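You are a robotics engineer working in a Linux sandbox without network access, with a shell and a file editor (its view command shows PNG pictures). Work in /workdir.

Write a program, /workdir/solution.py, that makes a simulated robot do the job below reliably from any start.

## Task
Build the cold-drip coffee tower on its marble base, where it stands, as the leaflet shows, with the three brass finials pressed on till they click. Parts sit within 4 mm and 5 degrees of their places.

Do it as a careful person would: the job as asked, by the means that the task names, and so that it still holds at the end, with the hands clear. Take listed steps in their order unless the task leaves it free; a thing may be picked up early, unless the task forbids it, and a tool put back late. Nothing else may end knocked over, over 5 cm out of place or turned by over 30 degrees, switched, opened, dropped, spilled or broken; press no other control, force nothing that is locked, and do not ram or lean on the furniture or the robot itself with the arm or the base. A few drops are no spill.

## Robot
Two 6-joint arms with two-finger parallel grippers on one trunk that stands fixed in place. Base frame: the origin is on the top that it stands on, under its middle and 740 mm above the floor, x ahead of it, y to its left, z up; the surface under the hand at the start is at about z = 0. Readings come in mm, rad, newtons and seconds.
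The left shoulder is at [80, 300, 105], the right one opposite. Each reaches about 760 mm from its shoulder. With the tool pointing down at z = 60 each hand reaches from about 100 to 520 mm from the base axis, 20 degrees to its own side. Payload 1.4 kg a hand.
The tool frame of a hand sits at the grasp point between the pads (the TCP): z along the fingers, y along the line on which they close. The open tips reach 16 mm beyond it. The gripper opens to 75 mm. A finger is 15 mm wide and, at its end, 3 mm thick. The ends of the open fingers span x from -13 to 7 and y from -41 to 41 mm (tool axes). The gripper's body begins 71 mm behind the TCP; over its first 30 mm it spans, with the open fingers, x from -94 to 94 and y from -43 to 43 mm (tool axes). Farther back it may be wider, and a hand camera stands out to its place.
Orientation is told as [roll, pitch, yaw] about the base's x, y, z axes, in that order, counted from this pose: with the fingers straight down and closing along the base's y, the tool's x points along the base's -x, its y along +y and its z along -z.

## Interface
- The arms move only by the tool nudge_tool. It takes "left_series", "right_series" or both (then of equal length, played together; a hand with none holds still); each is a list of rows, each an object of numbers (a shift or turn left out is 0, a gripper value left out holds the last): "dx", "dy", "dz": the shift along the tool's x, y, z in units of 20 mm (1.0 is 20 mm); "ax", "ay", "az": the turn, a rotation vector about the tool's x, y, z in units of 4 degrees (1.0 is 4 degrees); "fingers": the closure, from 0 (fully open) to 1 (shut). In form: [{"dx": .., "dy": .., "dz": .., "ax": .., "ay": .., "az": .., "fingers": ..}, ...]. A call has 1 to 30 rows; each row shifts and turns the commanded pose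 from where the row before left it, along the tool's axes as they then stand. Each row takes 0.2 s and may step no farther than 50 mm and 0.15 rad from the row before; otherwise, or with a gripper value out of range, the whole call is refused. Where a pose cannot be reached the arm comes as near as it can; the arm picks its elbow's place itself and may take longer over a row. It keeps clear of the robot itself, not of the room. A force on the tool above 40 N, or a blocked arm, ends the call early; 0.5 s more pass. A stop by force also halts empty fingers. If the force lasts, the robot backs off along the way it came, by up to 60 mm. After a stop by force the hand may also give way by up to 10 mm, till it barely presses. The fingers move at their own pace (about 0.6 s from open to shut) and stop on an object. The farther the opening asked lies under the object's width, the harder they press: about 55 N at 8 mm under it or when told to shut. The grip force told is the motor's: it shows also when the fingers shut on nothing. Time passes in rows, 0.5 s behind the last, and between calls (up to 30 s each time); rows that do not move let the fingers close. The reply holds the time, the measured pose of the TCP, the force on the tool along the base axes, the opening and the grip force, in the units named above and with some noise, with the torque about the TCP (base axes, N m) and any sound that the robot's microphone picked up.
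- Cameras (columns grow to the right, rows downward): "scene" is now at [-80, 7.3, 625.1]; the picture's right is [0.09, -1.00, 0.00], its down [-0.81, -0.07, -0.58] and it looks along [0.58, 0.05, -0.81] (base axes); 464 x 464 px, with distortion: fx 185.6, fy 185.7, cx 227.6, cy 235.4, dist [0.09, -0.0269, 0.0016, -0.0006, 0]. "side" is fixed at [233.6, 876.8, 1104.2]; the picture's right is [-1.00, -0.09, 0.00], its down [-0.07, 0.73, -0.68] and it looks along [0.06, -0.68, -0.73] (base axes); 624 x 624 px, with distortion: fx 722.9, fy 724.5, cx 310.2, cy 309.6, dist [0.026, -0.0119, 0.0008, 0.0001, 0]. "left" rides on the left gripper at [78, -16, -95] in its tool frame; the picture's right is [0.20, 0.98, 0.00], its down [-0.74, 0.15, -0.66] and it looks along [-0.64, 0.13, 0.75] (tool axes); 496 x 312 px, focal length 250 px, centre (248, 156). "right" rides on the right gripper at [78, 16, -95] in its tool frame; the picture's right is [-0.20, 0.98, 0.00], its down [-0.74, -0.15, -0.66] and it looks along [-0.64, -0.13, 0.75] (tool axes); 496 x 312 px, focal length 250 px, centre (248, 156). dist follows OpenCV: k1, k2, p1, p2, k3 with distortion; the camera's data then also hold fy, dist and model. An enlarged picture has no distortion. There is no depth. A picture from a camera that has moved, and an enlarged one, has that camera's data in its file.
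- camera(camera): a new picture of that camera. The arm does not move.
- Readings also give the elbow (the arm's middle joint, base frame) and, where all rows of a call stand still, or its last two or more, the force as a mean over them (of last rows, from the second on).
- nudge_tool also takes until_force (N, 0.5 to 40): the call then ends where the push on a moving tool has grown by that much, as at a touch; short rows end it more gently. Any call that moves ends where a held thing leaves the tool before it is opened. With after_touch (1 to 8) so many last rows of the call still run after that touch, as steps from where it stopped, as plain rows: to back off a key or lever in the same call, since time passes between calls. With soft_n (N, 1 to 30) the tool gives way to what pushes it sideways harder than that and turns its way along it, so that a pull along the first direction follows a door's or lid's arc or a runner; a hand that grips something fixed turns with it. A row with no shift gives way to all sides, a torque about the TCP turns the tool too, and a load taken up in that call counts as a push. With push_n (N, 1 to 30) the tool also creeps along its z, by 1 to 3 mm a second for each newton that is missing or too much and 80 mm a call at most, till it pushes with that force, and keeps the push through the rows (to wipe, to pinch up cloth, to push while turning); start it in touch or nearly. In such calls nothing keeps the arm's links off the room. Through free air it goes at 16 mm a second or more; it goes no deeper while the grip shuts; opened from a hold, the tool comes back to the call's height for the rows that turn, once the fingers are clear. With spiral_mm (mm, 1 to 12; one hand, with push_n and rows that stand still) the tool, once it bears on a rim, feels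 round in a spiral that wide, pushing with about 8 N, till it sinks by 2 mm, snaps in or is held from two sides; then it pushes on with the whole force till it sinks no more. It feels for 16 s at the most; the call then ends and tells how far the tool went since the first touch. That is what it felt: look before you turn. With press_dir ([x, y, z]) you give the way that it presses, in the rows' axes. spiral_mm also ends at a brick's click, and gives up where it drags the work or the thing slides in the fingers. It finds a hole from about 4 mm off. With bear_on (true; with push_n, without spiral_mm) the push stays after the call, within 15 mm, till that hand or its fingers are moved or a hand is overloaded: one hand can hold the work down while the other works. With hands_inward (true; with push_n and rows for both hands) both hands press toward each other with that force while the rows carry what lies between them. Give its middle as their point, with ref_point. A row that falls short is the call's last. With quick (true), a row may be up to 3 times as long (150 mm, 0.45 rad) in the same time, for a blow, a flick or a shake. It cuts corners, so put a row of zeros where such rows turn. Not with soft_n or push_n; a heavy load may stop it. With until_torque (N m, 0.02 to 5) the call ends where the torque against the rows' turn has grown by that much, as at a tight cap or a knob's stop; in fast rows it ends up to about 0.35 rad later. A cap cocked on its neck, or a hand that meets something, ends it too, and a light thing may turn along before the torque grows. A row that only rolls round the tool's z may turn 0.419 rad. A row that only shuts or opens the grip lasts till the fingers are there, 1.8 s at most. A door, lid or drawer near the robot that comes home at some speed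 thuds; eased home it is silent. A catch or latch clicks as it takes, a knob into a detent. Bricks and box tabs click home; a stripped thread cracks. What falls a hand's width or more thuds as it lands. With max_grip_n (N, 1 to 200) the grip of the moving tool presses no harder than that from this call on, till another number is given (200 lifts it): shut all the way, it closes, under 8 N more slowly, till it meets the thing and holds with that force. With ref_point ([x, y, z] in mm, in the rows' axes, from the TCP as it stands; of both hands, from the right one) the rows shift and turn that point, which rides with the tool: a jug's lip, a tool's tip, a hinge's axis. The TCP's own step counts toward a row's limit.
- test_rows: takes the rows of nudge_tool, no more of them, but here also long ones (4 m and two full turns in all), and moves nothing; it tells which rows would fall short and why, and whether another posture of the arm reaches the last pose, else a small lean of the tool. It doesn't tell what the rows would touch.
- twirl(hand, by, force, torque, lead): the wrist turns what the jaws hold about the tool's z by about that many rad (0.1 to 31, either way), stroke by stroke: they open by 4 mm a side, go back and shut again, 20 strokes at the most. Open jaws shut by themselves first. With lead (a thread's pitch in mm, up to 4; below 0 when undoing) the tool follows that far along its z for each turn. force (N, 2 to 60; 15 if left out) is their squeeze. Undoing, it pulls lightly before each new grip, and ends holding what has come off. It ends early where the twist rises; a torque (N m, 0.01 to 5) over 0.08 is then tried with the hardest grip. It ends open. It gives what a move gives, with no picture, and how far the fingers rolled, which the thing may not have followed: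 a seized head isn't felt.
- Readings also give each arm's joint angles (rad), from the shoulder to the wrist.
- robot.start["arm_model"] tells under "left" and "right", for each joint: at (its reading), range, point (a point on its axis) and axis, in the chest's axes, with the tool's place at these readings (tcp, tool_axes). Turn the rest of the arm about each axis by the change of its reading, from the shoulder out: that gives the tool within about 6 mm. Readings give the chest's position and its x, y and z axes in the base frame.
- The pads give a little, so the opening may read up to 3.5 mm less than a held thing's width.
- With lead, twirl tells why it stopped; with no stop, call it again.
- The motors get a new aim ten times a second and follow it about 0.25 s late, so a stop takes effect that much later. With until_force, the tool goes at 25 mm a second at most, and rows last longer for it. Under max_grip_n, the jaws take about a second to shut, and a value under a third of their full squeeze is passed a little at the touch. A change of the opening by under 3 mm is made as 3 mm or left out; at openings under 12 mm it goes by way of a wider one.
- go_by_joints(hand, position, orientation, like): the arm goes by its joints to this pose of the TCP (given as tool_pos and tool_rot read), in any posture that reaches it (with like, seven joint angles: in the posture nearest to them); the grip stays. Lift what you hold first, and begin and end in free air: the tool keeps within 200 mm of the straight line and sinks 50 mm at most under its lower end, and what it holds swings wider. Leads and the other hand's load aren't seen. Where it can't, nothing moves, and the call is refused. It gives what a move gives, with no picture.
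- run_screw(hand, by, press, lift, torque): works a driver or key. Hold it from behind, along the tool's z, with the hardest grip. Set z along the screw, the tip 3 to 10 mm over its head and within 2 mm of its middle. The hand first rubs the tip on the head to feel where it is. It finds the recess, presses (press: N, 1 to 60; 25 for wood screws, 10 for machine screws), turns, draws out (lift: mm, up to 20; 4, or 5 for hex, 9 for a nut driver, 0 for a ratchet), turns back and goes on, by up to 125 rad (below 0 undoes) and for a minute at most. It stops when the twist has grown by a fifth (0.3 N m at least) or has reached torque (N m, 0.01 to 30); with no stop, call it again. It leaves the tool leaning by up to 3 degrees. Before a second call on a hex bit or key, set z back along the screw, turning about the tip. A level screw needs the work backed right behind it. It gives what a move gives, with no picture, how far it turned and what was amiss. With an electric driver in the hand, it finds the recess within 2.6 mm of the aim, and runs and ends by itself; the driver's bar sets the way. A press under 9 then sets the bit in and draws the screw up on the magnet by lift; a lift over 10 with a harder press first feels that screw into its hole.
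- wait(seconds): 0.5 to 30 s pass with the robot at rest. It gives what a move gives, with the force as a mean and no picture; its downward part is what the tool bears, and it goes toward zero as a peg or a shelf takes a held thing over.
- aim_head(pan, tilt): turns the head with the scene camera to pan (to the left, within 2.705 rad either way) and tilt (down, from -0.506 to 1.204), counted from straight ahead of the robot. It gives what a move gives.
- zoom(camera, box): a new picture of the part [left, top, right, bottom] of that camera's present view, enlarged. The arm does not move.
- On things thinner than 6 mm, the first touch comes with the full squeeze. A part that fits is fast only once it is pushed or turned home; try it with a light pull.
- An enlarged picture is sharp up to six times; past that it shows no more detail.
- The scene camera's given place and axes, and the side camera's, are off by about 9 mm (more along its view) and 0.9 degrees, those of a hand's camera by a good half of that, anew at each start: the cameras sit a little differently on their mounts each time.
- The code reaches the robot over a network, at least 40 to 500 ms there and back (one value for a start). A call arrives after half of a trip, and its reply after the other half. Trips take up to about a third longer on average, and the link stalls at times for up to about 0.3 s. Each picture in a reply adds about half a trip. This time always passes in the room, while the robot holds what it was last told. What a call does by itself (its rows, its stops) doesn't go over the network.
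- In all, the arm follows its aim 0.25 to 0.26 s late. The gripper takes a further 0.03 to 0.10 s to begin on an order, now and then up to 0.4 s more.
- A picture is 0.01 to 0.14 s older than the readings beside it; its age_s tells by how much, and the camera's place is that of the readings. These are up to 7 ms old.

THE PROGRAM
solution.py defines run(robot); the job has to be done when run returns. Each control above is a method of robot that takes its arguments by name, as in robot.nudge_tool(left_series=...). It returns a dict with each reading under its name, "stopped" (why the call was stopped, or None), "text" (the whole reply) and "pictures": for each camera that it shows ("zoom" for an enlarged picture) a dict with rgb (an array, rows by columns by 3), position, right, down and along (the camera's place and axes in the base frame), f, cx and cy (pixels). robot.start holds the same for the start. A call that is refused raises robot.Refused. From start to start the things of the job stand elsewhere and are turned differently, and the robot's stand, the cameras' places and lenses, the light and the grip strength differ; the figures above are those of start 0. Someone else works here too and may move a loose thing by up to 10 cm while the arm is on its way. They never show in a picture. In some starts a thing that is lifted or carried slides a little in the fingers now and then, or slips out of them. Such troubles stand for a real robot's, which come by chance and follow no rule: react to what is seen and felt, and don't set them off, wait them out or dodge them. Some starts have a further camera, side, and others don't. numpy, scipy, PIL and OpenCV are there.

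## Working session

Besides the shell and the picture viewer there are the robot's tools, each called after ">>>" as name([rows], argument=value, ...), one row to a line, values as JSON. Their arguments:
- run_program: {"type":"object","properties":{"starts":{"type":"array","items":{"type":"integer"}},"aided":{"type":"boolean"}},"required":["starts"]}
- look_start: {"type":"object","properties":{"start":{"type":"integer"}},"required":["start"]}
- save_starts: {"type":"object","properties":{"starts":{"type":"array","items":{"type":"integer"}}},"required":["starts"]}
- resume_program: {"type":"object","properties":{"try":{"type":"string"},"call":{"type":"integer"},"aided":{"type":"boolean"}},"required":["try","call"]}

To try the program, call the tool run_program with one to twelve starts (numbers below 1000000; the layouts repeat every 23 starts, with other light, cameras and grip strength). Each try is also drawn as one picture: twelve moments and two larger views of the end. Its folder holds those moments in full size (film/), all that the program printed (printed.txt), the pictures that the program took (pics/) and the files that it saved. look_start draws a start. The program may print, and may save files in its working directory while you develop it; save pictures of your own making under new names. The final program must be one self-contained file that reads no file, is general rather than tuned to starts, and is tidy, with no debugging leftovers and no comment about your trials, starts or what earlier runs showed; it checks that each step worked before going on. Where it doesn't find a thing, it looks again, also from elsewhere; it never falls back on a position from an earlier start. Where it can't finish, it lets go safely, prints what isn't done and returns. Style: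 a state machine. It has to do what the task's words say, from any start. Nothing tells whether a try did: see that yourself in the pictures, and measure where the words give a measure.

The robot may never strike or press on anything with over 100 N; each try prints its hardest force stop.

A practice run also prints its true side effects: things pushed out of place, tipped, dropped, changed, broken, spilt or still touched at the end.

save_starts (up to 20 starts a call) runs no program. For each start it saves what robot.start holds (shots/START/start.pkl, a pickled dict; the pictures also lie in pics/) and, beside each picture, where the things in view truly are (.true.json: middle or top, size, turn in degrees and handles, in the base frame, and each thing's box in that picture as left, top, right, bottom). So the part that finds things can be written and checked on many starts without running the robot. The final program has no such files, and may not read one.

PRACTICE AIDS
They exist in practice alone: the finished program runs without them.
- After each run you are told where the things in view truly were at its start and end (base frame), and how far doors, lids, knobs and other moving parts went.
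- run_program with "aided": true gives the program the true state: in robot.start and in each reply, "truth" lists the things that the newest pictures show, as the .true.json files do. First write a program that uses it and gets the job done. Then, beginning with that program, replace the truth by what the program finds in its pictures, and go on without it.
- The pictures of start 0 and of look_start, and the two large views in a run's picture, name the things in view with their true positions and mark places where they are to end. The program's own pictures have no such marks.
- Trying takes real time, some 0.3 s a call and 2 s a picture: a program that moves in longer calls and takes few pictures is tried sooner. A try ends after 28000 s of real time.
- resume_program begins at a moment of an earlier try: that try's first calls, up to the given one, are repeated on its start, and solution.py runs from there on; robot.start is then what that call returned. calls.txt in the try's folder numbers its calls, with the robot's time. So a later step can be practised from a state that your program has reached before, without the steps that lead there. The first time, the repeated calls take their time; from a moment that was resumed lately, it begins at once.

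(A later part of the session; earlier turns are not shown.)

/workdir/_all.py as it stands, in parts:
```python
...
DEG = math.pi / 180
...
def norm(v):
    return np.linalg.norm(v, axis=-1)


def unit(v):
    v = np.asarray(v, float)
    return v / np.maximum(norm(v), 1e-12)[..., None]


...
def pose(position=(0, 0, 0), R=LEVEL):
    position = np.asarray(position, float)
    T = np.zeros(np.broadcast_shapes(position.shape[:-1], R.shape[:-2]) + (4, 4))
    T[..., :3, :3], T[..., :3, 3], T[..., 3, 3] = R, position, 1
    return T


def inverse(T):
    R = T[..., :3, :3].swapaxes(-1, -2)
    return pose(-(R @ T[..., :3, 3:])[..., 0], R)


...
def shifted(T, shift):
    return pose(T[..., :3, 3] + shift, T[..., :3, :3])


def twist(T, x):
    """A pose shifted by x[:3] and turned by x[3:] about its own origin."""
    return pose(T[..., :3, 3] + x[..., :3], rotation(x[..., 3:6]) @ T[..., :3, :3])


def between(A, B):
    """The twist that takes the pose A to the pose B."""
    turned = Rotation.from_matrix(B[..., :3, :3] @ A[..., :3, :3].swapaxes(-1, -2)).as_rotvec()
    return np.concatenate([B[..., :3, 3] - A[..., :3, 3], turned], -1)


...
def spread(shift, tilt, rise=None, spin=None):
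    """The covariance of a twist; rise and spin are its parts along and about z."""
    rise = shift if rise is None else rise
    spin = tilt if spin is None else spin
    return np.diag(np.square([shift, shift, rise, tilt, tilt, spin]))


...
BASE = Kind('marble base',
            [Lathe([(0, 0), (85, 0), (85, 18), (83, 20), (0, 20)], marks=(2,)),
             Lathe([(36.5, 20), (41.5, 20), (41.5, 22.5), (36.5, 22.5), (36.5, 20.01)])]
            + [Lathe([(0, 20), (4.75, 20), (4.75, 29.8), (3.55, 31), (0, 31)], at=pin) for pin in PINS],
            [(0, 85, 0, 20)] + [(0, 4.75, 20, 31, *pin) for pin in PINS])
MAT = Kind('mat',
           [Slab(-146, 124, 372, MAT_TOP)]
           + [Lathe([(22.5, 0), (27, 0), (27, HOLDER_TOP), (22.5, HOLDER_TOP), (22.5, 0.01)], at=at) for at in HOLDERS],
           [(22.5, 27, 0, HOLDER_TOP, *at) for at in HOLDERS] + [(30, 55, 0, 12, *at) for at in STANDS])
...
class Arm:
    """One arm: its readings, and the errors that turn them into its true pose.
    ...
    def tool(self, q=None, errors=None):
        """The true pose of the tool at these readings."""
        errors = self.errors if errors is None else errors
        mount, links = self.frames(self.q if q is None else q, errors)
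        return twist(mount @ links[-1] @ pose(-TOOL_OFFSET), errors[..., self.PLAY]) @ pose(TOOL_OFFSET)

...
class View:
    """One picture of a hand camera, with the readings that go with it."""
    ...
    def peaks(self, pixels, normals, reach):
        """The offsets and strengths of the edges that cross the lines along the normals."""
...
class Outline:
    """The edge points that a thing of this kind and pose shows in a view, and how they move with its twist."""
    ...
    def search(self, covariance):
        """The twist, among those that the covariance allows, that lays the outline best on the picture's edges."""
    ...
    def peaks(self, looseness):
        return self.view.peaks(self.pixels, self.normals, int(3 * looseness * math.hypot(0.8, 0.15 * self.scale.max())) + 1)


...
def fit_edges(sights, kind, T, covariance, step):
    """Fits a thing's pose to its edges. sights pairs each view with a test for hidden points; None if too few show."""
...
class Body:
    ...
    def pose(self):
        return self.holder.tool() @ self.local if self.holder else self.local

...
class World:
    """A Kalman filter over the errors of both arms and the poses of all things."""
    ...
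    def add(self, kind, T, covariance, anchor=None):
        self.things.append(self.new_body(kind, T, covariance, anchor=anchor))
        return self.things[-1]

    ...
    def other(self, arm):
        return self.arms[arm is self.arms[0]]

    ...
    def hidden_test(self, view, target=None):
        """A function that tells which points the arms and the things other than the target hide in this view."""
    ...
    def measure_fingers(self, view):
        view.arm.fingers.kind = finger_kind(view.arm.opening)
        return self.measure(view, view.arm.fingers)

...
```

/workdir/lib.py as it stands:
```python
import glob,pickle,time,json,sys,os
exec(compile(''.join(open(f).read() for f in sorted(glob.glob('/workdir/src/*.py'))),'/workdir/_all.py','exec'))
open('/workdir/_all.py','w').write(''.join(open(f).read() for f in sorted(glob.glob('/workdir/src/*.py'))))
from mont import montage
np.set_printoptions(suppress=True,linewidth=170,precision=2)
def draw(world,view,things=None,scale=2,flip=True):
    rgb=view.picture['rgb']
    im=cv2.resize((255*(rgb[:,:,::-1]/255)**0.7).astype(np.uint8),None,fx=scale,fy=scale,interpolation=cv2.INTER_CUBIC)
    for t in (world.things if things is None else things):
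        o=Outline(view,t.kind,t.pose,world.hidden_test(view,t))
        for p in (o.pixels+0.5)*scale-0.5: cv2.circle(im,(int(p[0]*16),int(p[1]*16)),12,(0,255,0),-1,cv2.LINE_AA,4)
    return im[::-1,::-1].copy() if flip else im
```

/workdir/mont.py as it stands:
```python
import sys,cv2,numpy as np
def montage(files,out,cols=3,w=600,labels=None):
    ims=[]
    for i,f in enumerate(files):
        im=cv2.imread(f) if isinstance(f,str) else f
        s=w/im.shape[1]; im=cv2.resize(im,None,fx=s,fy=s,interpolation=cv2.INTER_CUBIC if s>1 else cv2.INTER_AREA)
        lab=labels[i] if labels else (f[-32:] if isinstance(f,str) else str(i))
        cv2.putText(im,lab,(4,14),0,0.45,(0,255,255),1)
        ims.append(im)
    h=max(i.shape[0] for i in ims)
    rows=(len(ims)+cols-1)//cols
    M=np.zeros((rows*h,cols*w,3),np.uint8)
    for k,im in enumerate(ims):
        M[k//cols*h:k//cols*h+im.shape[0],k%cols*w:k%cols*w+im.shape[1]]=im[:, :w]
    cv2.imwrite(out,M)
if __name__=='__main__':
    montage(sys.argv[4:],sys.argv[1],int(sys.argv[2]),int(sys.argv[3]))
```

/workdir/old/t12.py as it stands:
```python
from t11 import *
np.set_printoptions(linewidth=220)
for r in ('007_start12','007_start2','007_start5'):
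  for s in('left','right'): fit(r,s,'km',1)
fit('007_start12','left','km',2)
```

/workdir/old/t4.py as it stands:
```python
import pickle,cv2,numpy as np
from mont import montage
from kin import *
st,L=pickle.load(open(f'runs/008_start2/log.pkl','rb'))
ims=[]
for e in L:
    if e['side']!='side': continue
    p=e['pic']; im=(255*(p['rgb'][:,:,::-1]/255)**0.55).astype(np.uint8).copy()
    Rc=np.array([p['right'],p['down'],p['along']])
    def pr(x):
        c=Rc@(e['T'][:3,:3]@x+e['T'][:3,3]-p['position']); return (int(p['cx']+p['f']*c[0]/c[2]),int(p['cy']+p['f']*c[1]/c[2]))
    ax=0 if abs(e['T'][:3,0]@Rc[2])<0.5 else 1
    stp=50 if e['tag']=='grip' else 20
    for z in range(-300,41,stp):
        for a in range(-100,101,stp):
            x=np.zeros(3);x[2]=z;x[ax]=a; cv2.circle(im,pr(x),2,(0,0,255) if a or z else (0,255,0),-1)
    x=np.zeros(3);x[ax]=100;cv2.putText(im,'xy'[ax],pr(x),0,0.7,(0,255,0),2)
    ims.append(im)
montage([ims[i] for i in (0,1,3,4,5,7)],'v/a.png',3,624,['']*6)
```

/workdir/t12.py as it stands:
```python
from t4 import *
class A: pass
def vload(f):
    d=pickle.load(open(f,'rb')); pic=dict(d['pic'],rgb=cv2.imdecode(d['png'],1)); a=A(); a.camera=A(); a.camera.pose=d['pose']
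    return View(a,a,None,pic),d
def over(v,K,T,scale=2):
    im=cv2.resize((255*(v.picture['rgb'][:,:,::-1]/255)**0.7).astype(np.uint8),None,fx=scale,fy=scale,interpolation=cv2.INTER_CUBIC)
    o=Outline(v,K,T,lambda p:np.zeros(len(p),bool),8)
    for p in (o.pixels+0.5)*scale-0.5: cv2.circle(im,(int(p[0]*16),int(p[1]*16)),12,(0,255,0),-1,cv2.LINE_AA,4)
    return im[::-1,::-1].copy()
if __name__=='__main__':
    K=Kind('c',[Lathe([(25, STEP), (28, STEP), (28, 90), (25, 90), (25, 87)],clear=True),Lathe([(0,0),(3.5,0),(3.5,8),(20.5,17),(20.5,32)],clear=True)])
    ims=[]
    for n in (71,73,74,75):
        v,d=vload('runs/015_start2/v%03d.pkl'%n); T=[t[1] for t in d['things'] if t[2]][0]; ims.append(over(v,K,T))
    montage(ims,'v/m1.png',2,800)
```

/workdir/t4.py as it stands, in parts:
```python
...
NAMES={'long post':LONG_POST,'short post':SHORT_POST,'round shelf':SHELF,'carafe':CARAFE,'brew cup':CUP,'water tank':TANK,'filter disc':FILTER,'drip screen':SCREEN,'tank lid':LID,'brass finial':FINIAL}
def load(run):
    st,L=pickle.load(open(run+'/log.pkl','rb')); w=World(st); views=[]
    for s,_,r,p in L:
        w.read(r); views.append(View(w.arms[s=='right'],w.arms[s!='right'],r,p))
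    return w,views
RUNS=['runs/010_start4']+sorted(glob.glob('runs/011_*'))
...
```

View /workdir/v/m1.png

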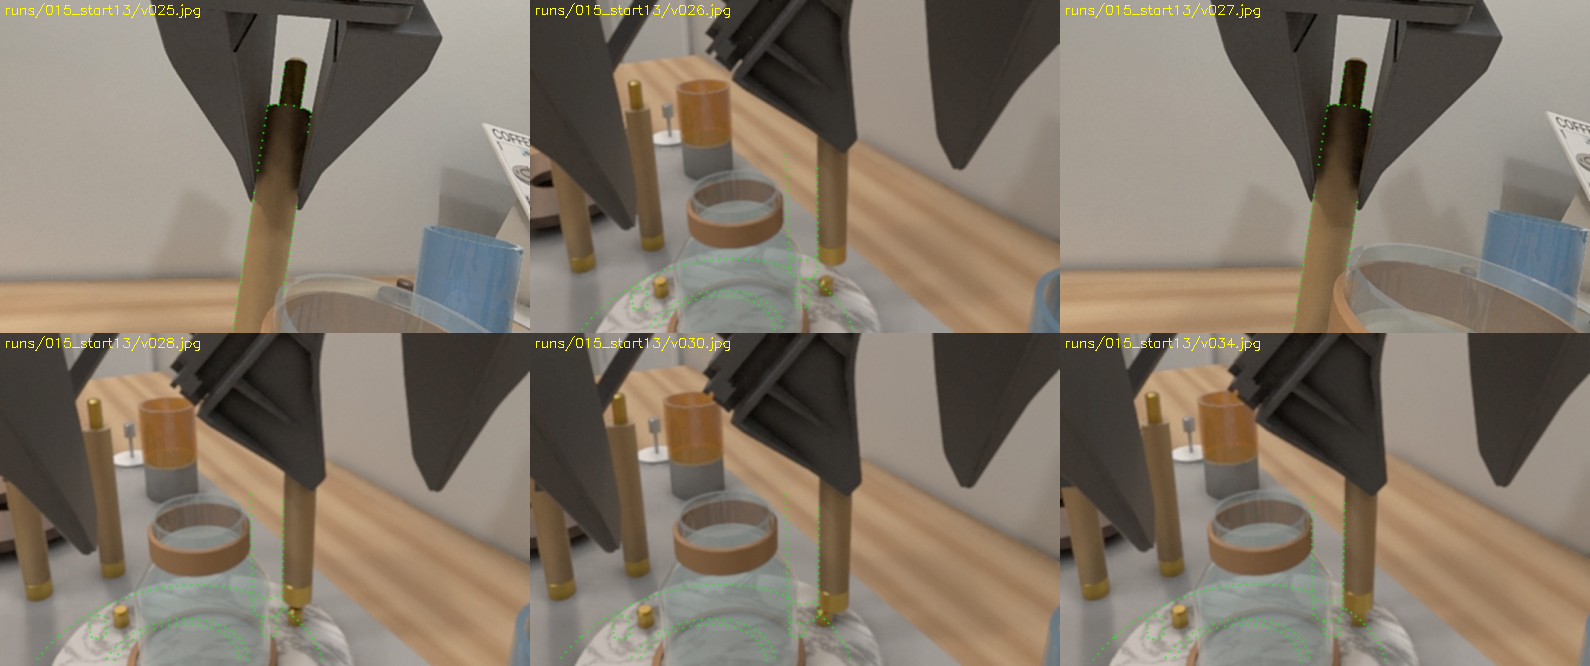

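```bash
cd /workdir && grep -v steer runs/015_start13/log.txt | head -10 | cut -c1-250; python mont.py v/m1.png 2 700 runs/015_start13/v00{5,6,7,8}.jpg; python - <<'E'
from lib import *
for n in (5,8,26):
    d=pickle.load(open('runs/015_start13/v%03d.pkl'%n,'rb')); q,e,_=d['arms'][1]; print(q/DEG, e[:3], e[3:16]/DEG)
cal=pickle.load(open('cal.pkl','rb')); e=cal['runs/011_start13'][2][1][0]; print(e[:3],e[3:16]/DEG)
E
```

```text
[SURVEY] t=0 cpu=1 call=0
   v001 l marble:0.82 mat:0.77 carafe:0.68 lid:0.37 long:0.87 water:0.74 finial:0.82 long:0.87 long:0.80 shelf:0.79 finial:0.86 brew:0.75
   v002 l marble:0.84 mat:0.80 water:0.73 long:0.85 short:0.83 short:0.78 lid:0.78 drip:0.60 finial:0.78 shelf:0.84 short:0.87 long:0.88 long:0.84
   v003 l mat:0.84 marble:0.78 long:0.85 carafe:0.71 short:0.79 short:0.76 short:0.77 brew:0.75 long:0.71 long:0.83 shelf:0.83 shelf:0.85 water:0.75 finial:0.84 lid:0.36 finial:0.81
   v004 l shelf:0.85 carafe:0.63 mat:0.74 long:0.86 brew:0.75 long:0.85 filter:0.85 long:0.84
   v005 r marble:0.78 mat:0.77 shelf:0.66 water:0.69 short:0.83 short:0.80 short:0.81 lid:0.71
   v006 r marble:0.40 carafe:0.21 mat:0.22 short:0.28 shelf:0.21 finial:0.56 finial:0.23 brew:0.32 water:0.32 filter:0.45 long:0.31 short:0.16 shelf:0.06 long:0.09 short:0.43
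   v007 r mat:0.67 marble:0.82 shelf:0.80 short:0.74 carafe:0.66 short:0.55 short:0.80 drip:0.65 long:0.86 water:0.63
   v008 r shelf:0.79 mat:0.75 water:0.67 drip:0.63 lid:0.74
things 18
[  8.7  -13.48  95.36  73.6  -34.89  57.1 ] [19.02  3.9  -5.97] [-0.05 -0.68  0.02  0.06  0.09  0.89 -0.63 -1.64 -2.14 -0.09  0.26  0.22  1.49]
[ 26.02 -14.92  94.62  76.57  12.17  67.27] [17.7   3.39 -5.08] [ 0.18 -0.69  0.01  0.07  0.2   0.97 -0.59 -1.47 -2.5  -0.12  0.27  0.28  0.02]
[ 31.51  11.64  74.59  66.34 -12.75 -34.37] [18.27  1.73 -5.23] [ 0.18 -0.67  0.06  0.22  0.2   0.97 -0.59 -1.48 -2.48 -0.12  0.27  0.29 -0.02]
[6.66 1.78 4.03] [-0.15 -0.96  0.02  0.06  0.81 -0.08  0.67 -1.26 -2.28  0.05  0.09  0.25  1.51]
```

View /workdir/v/m1.png

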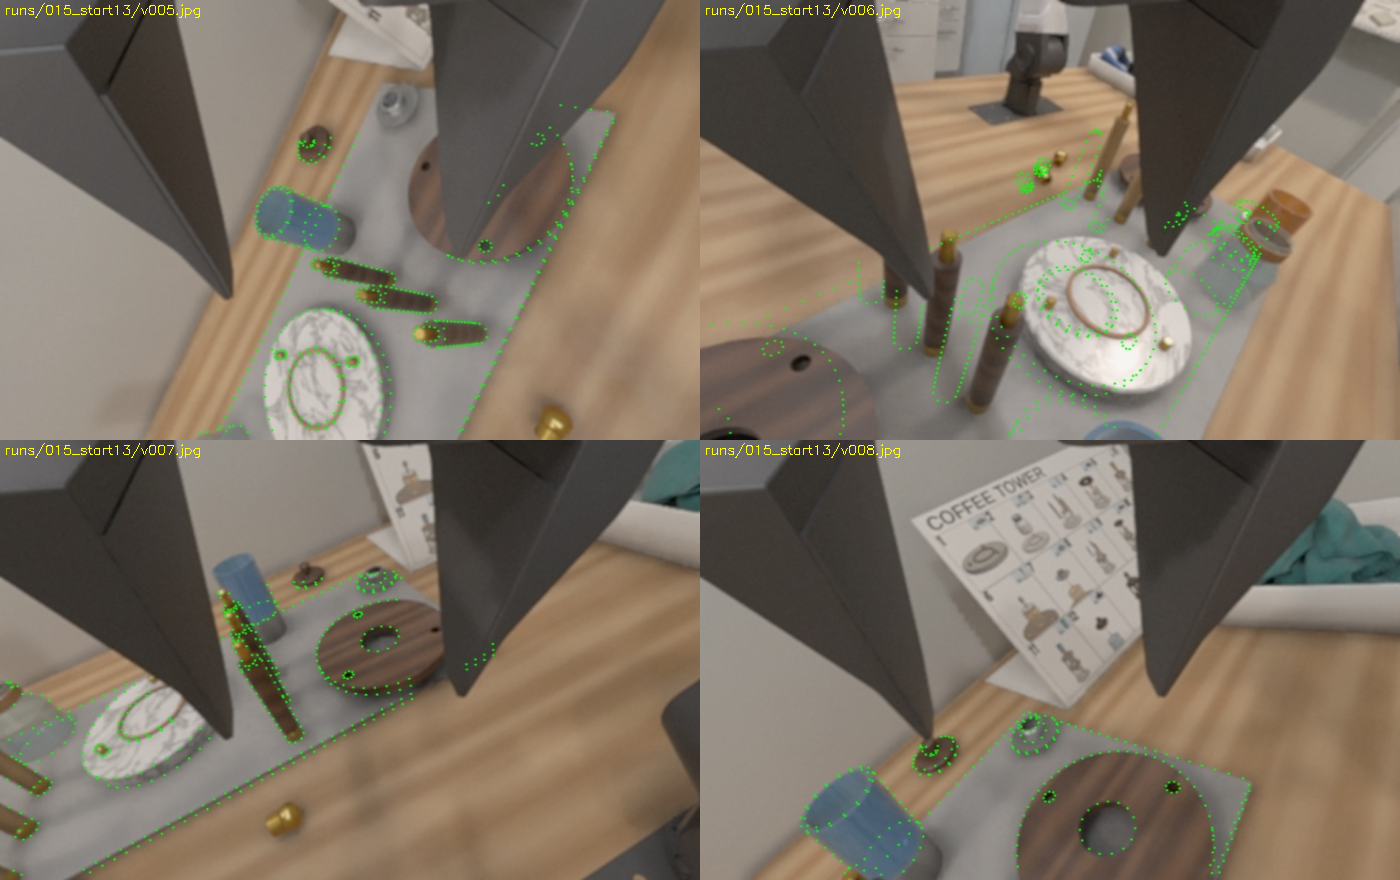

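```bash
cd /workdir && cat > t17.py <<'E'
from t12 import *
cal=pickle.load(open('cal.pkl','rb'))
def fingerfit(w,arm,pic):
    w=World(w); arm=w.arms[arm]; v=View(arm,w.other(arm),None,pic); s=w.measure_fingers(v)
    return s,between(arm.camera_mount,arm.camera.local)/np.r_[1,1,1,DEG,DEG,DEG],w,v
st,L=pickle.load(open('runs/011_start13/log.pkl','rb'))
print('ref',between(Arm('right').camera_mount,cal['runs/011_start13'][2][1][1])/np.r_[1,1,1,DEG,DEG,DEG])
pics=[vload('runs/015_start13/v%03d.pkl'%n)[0].picture for n in (5,6,7,8)]; ims=[]
for p in pics+[dict(pics[0],rgb=np.uint8(np.mean([p['rgb'] for p in pics],0)))]:
    s,d,w,v=fingerfit(st,1,p); print(round(s,2),d); ims.append(draw(w,v,[v.arm.fingers],1.5))
montage(ims[:2]+ims[3:],'v/m1.png',2,700)
for run in RUNS:
    st,L=pickle.load(open(run+'/log.pkl','rb'))
    for a in (0,1):
        P=[l[3] for l in L if (l[0]=='right')==a]; R=[fingerfit(st,a,p) for p in P[:5]]; m=fingerfit(st,a,dict(P[0],rgb=np.uint8(np.mean([p['rgb'] for p in P[:3]],0))))
        print(run[9:],a,round(m[0],2),m[1].round(1),' '.join('%.2f/%.1f'%(r[0],norm(r[1][:3]-m[1][:3])) for r in R))
E
python t17.py
```

```text
ref [-9.76 -3.02 12.32 -0.07 -0.57  0.13]
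0.82 [-10.16  -3.16  11.87  -0.04  -0.14   0.11]
0.81 [-10.19  -3.12  12.03  -0.13  -0.14   0.18]
0.84 [-10.17  -3.33  12.03  -0.12  -0.11   0.08]
0.85 [-10.33  -3.24  11.92  -0.09  -0.01   0.09]
0.86 [-10.2   -3.39  12.05  -0.14  -0.1    0.06]
start4 0 0.85 [-8.1 -2.   1.   0.2  0.1 -0.2] 0.85/0.1 0.85/0.1 0.84/0.1 0.85/0.2 0.83/0.2
start4 1 0.85 [-6.3  2.8  5.2 -0.2 -0.2  0.1] 0.83/0.2 0.85/0.1 0.85/0.3 0.84/0.1 0.82/0.2
start0 0 0.86 [ 4.2 -2.1 -5.8  0.   0.2  0.2] 0.85/0.4 0.84/0.1 0.85/0.1 0.85/0.1 0.85/0.1
start0 1 0.85 [ 0.8  0.9  1.2 -0.2 -0.2  0.1] 0.83/0.2 0.82/0.1 0.85/0.1 0.85/0.2 0.86/0.1
start1 0 0.85 [-3.8 -4.4  2.3  0.3  0.3  0.2] 0.85/0.1 0.84/0.1 0.85/0.2 0.86/0.2 0.85/0.2
start1 1 0.85 [ 9.5  1.7  4.1 -0.1  0.2  0. ] 0.82/0.6 0.84/0.1 0.83/0.3 0.86/0.1 0.85/0.4
start13 0 0.87 [-6.7  7.1  8.8  0.   0.4  0. ] 0.87/0.1 0.85/0.2 0.88/0.1 0.86/0.1 0.87/0.2
start13 1 0.84 [-10.3  -3.3  12.   -0.1  -0.1   0.1] 0.82/0.2 0.81/0.3 0.84/0.3 0.85/0.2 0.85/0.1
start15 0 0.86 [-0.7 -4.7  7.1 -0.1 -0.   0.1] 0.85/0.3 0.86/0.2 0.86/0.1 0.86/0.2 0.85/0.1
start15 1 0.85 [-1.3 -3.3  8.7  0.2 -0.   0.1] 0.84/0.2 0.84/0.2 0.85/0.1 0.87/0.3 0.86/0.1
start18 0 0.84 [ 1.6 -3.4 -3.   0.2  0.3  0. ] 0.84/0.1 0.84/0.2 0.85/0.1 0.84/0.2 0.86/0.3
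start18 1 0.85 [ 7.1  5.5 -2.9 -0.4  0.3  0.1] 0.85/0.1 0.83/0.2 0.87/0.2 0.85/0.2 0.82/0.3
start20 0 0.54 [-4.3  9.3 -4.4 -0.1 -0.4  0. ] 0.56/1.0 0.55/1.7 0.56/3.9 0.56/3.2 0.57/11.5
start20 1 0.87 [ 0.5 -8.   3.  -0.2  0.1  0.3] 0.86/0.1 0.85/0.1 0.86/0.2 0.87/0.2 0.87/0.1
start21 0 0.86 [-5.3  0.2  5.7  0.3  0.6 -0.2] 0.84/0.1 0.86/0.1 0.85/0.1 0.85/0.1 0.86/0.1
start21 1 0.87 [-6.2 -4.6 -0.  -0.2 -0.1 -0. ] 0.87/0.1 0.85/0.1 0.86/0.0 0.86/0.1 0.85/0.3
start3 0 0.86 [-9.9 -0.6  3.3  0.3  0.2  0.2] 0.85/0.1 0.84/0.0 0.86/0.1 0.84/0.3 0.87/0.1
start3 1 0.85 [-5.1  0.6  1.   0.6  0.3 -0.4] 0.83/0.1 0.85/0.1 0.83/0.2 0.86/0.2 0.86/0.1
start32 0 0.86 [ 5.1 -1.8 -5.6  0.4  0.2 -0.2] 0.86/0.1 0.85/0.1 0.85/0.0 0.85/0.2 0.85/0.1
start32 1 0.86 [ 6.1  2.4  0.8  0.2  0.6 -0.2] 0.82/0.1 0.80/0.2 0.85/0.2 0.85/0.2 0.86/0.1
start5 0 0.85 [ 3.1 -0.5 -2.4  0.4  0.2 -0.1] 0.84/0.2 0.79/0.2 0.84/0.2 0.85/0.1 0.84/0.1
start5 1 0.86 [ 0.3  3.5 -3.6 -0.  -0.1  0.1] 0.85/0.3 0.84/0.1 0.84/0.1 0.85/0.3 0.84/0.2
start6 0 0.87 [-11.2   2.5  11.3   0.1   0.3  -0.1] 0.86/0.2 0.83/0.2 0.86/0.0 0.86/0.2 0.87/0.3
start6 1 0.86 [ 9.   3.4 -0.8  0.   0.1  0.1] 0.84/0.3 0.85/0.2 0.85/0.2 0.87/0.2 0.83/0.3
start7 0 0.86 [2.9 1.8 2.  0.1 0.5 0. ] 0.86/0.1 0.85/0.1 0.86/0.1 0.84/0.1 0.87/0.1
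start7 1 0.85 [ 4.3  0.1 -6.7 -0.4  0.5 -0. ] 0.83/0.4 0.84/0.2 0.81/0.4 0.85/0.1 0.86/0.2
```

View /workdir/v/m1.png

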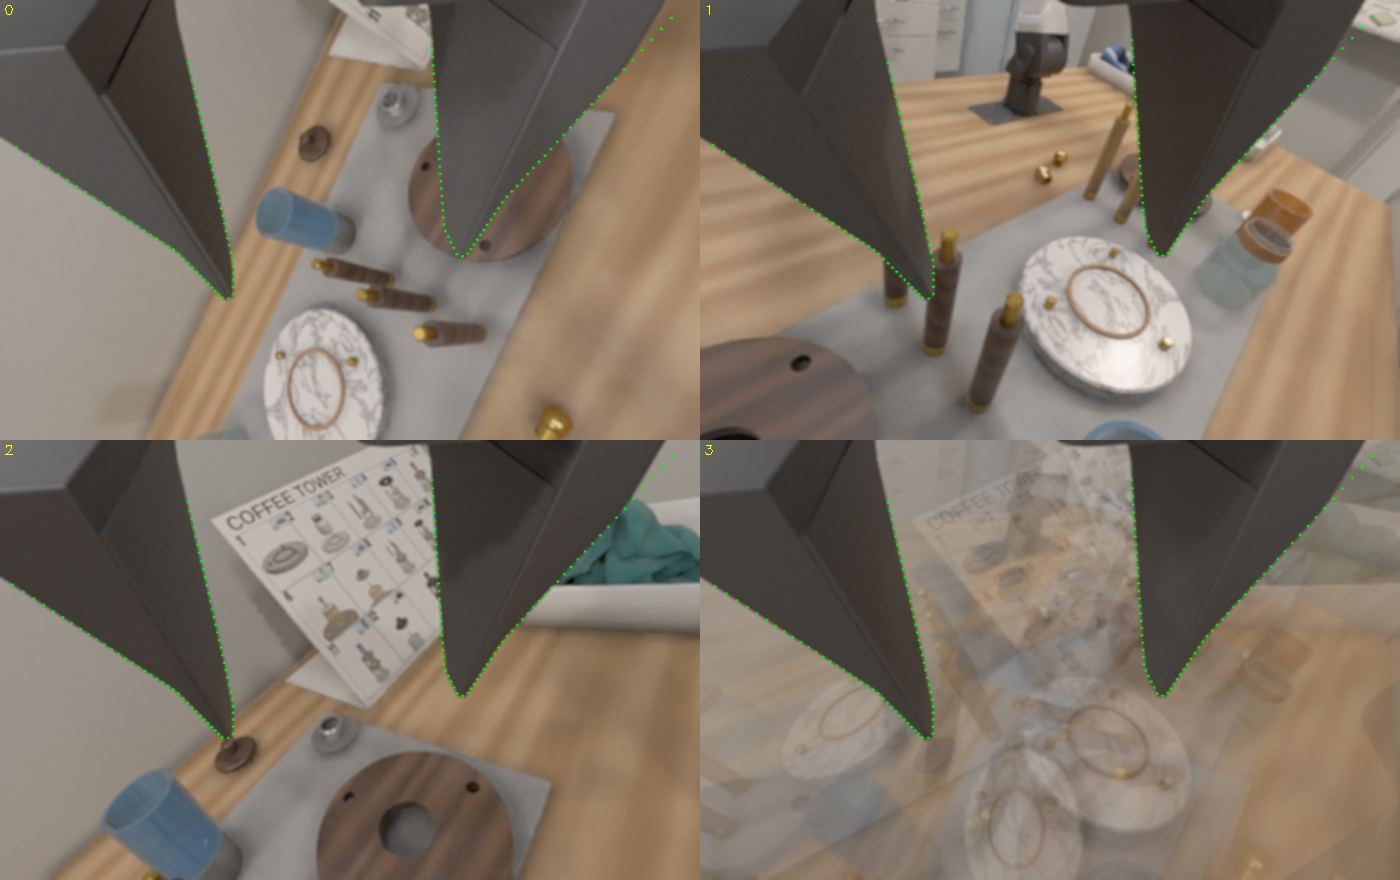

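```bash
cd /workdir && cat > t18.py <<'E'
from t12 import *
KN={k.name:k for k in (BASE,MAT,*NAMES.values())}
def wload(f):
    d=pickle.load(open(f,'rb')); pic=dict(d['pic'],rgb=cv2.imdecode(d['png'],1))
    w=World(ST)
    for a,(q,e,o) in zip(w.arms,d['arms']): a.q,a.opening=q,o; a.errors[:]=e
    arm=w.arms[d['side']=='right']; arm.camera.local=inverse(arm.tool())@d['pose']
    want=[]
    for n,T,held,used in d['things']:
        t=w.add(KN[n],T,spread(1,1)); want+=[t]*used
    return w,View(arm,w.other(arm),None,pic),want
ST=pickle.load(open(RUNS[0]+'/log.pkl','rb'))[0]
def null(v,K,T,hid):
    o=Outline(v,K,T,hid); pk=o.peaks(3); noise=np.hypot(0.8,0.15*o.scale)[:,None]; r=[]
    for k in (-6,-4,4,6):
        tot=(pk[1]*np.exp(-0.5*((pk[0]/noise-k))**2)).sum(1); r.append(np.mean(tot/(tot+0.12)))
    return np.mean(r)
if __name__=='__main__':
  rng=np.random.default_rng(0); R={}
  for n in range(1,154):
    w,v,want=wload('runs/015_start2/v%03d.pkl'%n)
    for t in want:
        hid=w.hidden_test(v,t)
        for wrong in (0,1):
            T=shifted(t.pose,wrong*rng.uniform(9,20)*unit(v.pose[:3,:2]@rng.standard_normal(2))); o=Outline(v,t.kind,T,hid)
            if len(o)<12: continue
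            C=spread(1.5,1*DEG); f=fit_edges([(v,hid)],t.kind,T,C,o.search(C))
            if f and (not wrong or norm((twist(T,f.step)[:3,3]-t.pose[:3,3])@v.pose[:3,:2])>5): R.setdefault((t.kind.name,wrong),[]).append((f.support,null(v,t.kind,twist(T,f.step),hid),f.count))
  for k in sorted(R):
    a=np.array(R[k]); q=[2,10,50] if not k[1] else [50,90,98]
    print(k,len(a),'sup',np.percentile(a[:,0],q),'null',np.median(a[:,1]).round(2),'diff',np.percentile(a[:,0]-a[:,1],q),'rel',np.percentile((a[:,0]-a[:,1])/(0.9-a[:,1]),q))
E
python t18.py
```

```text
('brew cup', 0) 26 sup [0.65 0.71 0.78] null 0.25 diff [0.38 0.46 0.53] rel [0.61 0.72 0.82]
('brew cup', 1) 24 sup [0.37 0.56 0.66] null 0.2 diff [0.16 0.35 0.43] rel [0.25 0.54 0.62]
('carafe', 0) 21 sup [0.65 0.69 0.72] null 0.32 diff [0.32 0.35 0.39] rel [0.59 0.63 0.69]
('carafe', 1) 18 sup [0.43 0.54 0.67] null 0.28 diff [0.17 0.22 0.37] rel [0.26 0.39 0.6 ]
('drip screen', 0) 15 sup [0.65 0.67 0.73] null 0.3 diff [0.22 0.28 0.41] rel [0.49 0.58 0.71]
('drip screen', 1) 13 sup [0.35 0.41 0.49] null 0.28 diff [0.06 0.14 0.15] rel [0.1  0.22 0.24]
('filter disc', 0) 13 sup [0.81 0.84 0.85] null 0.29 diff [0.52 0.52 0.56] rel [0.87 0.9  0.92]
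('filter disc', 1) 10 sup [0.33 0.41 0.43] null 0.24 diff [0.07 0.16 0.17] rel [0.12 0.21 0.25]
('finial', 0) 19 sup [0.74 0.76 0.79] null 0.33 diff [0.31 0.35 0.46] rel [0.68 0.73 0.81]
('finial', 1) 18 sup [0.43 0.53 0.55] null 0.32 diff [0.13 0.18 0.23] rel [0.21 0.33 0.34]
('lid', 0) 6 sup [0.74 0.74 0.79] null 0.36 diff [0.33 0.34 0.43] rel [0.71 0.72 0.8 ]
('lid', 1) 4 sup [0.39 0.55 0.6 ] null 0.42 diff [0.05 0.15 0.16] rel [0.05 0.3  0.35]
('long post', 0) 94 sup [0.7  0.73 0.84] null 0.2 diff [0.43 0.5  0.62] rel [0.65 0.75 0.91]
('long post', 1) 82 sup [0.59 0.77 0.8 ] null 0.2 diff [0.35 0.59 0.64] rel [0.53 0.81 0.87]
('marble base', 0) 47 sup [0.63 0.68 0.74] null 0.39 diff [0.25 0.3  0.36] rel [0.54 0.62 0.69]
('marble base', 1) 41 sup [0.5  0.61 0.69] null 0.38 diff [0.11 0.22 0.3 ] rel [0.2  0.46 0.58]
('mat', 0) 11 sup [0.74 0.78 0.81] null 0.28 diff [0.36 0.47 0.52] rel [0.68 0.8  0.87]
('mat', 1) 9 sup [0.73 0.77 0.81] null 0.34 diff [0.37 0.57 0.59] rel [0.68 0.81 0.84]
('shelf', 0) 81 sup [0.72 0.78 0.84] null 0.18 diff [0.41 0.52 0.64] rel [0.73 0.83 0.91]
('shelf', 1) 65 sup [0.39 0.53 0.64] null 0.2 diff [0.14 0.27 0.35] rel [0.21 0.4  0.63]
('short post', 0) 68 sup [0.68 0.74 0.84] null 0.17 diff [0.42 0.47 0.64] rel [0.68 0.76 0.92]
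('short post', 1) 60 sup [0.58 0.72 0.86] null 0.17 diff [0.36 0.6  0.73] rel [0.53 0.77 0.95]
('water tank', 0) 7 sup [0.76 0.76 0.78] null 0.16 diff [0.57 0.59 0.62] rel [0.81 0.82 0.83]
('water tank', 1) 6 sup [0.4  0.79 0.81] null 0.13 diff [0.26 0.69 0.72] rel [0.33 0.87 0.89]
```

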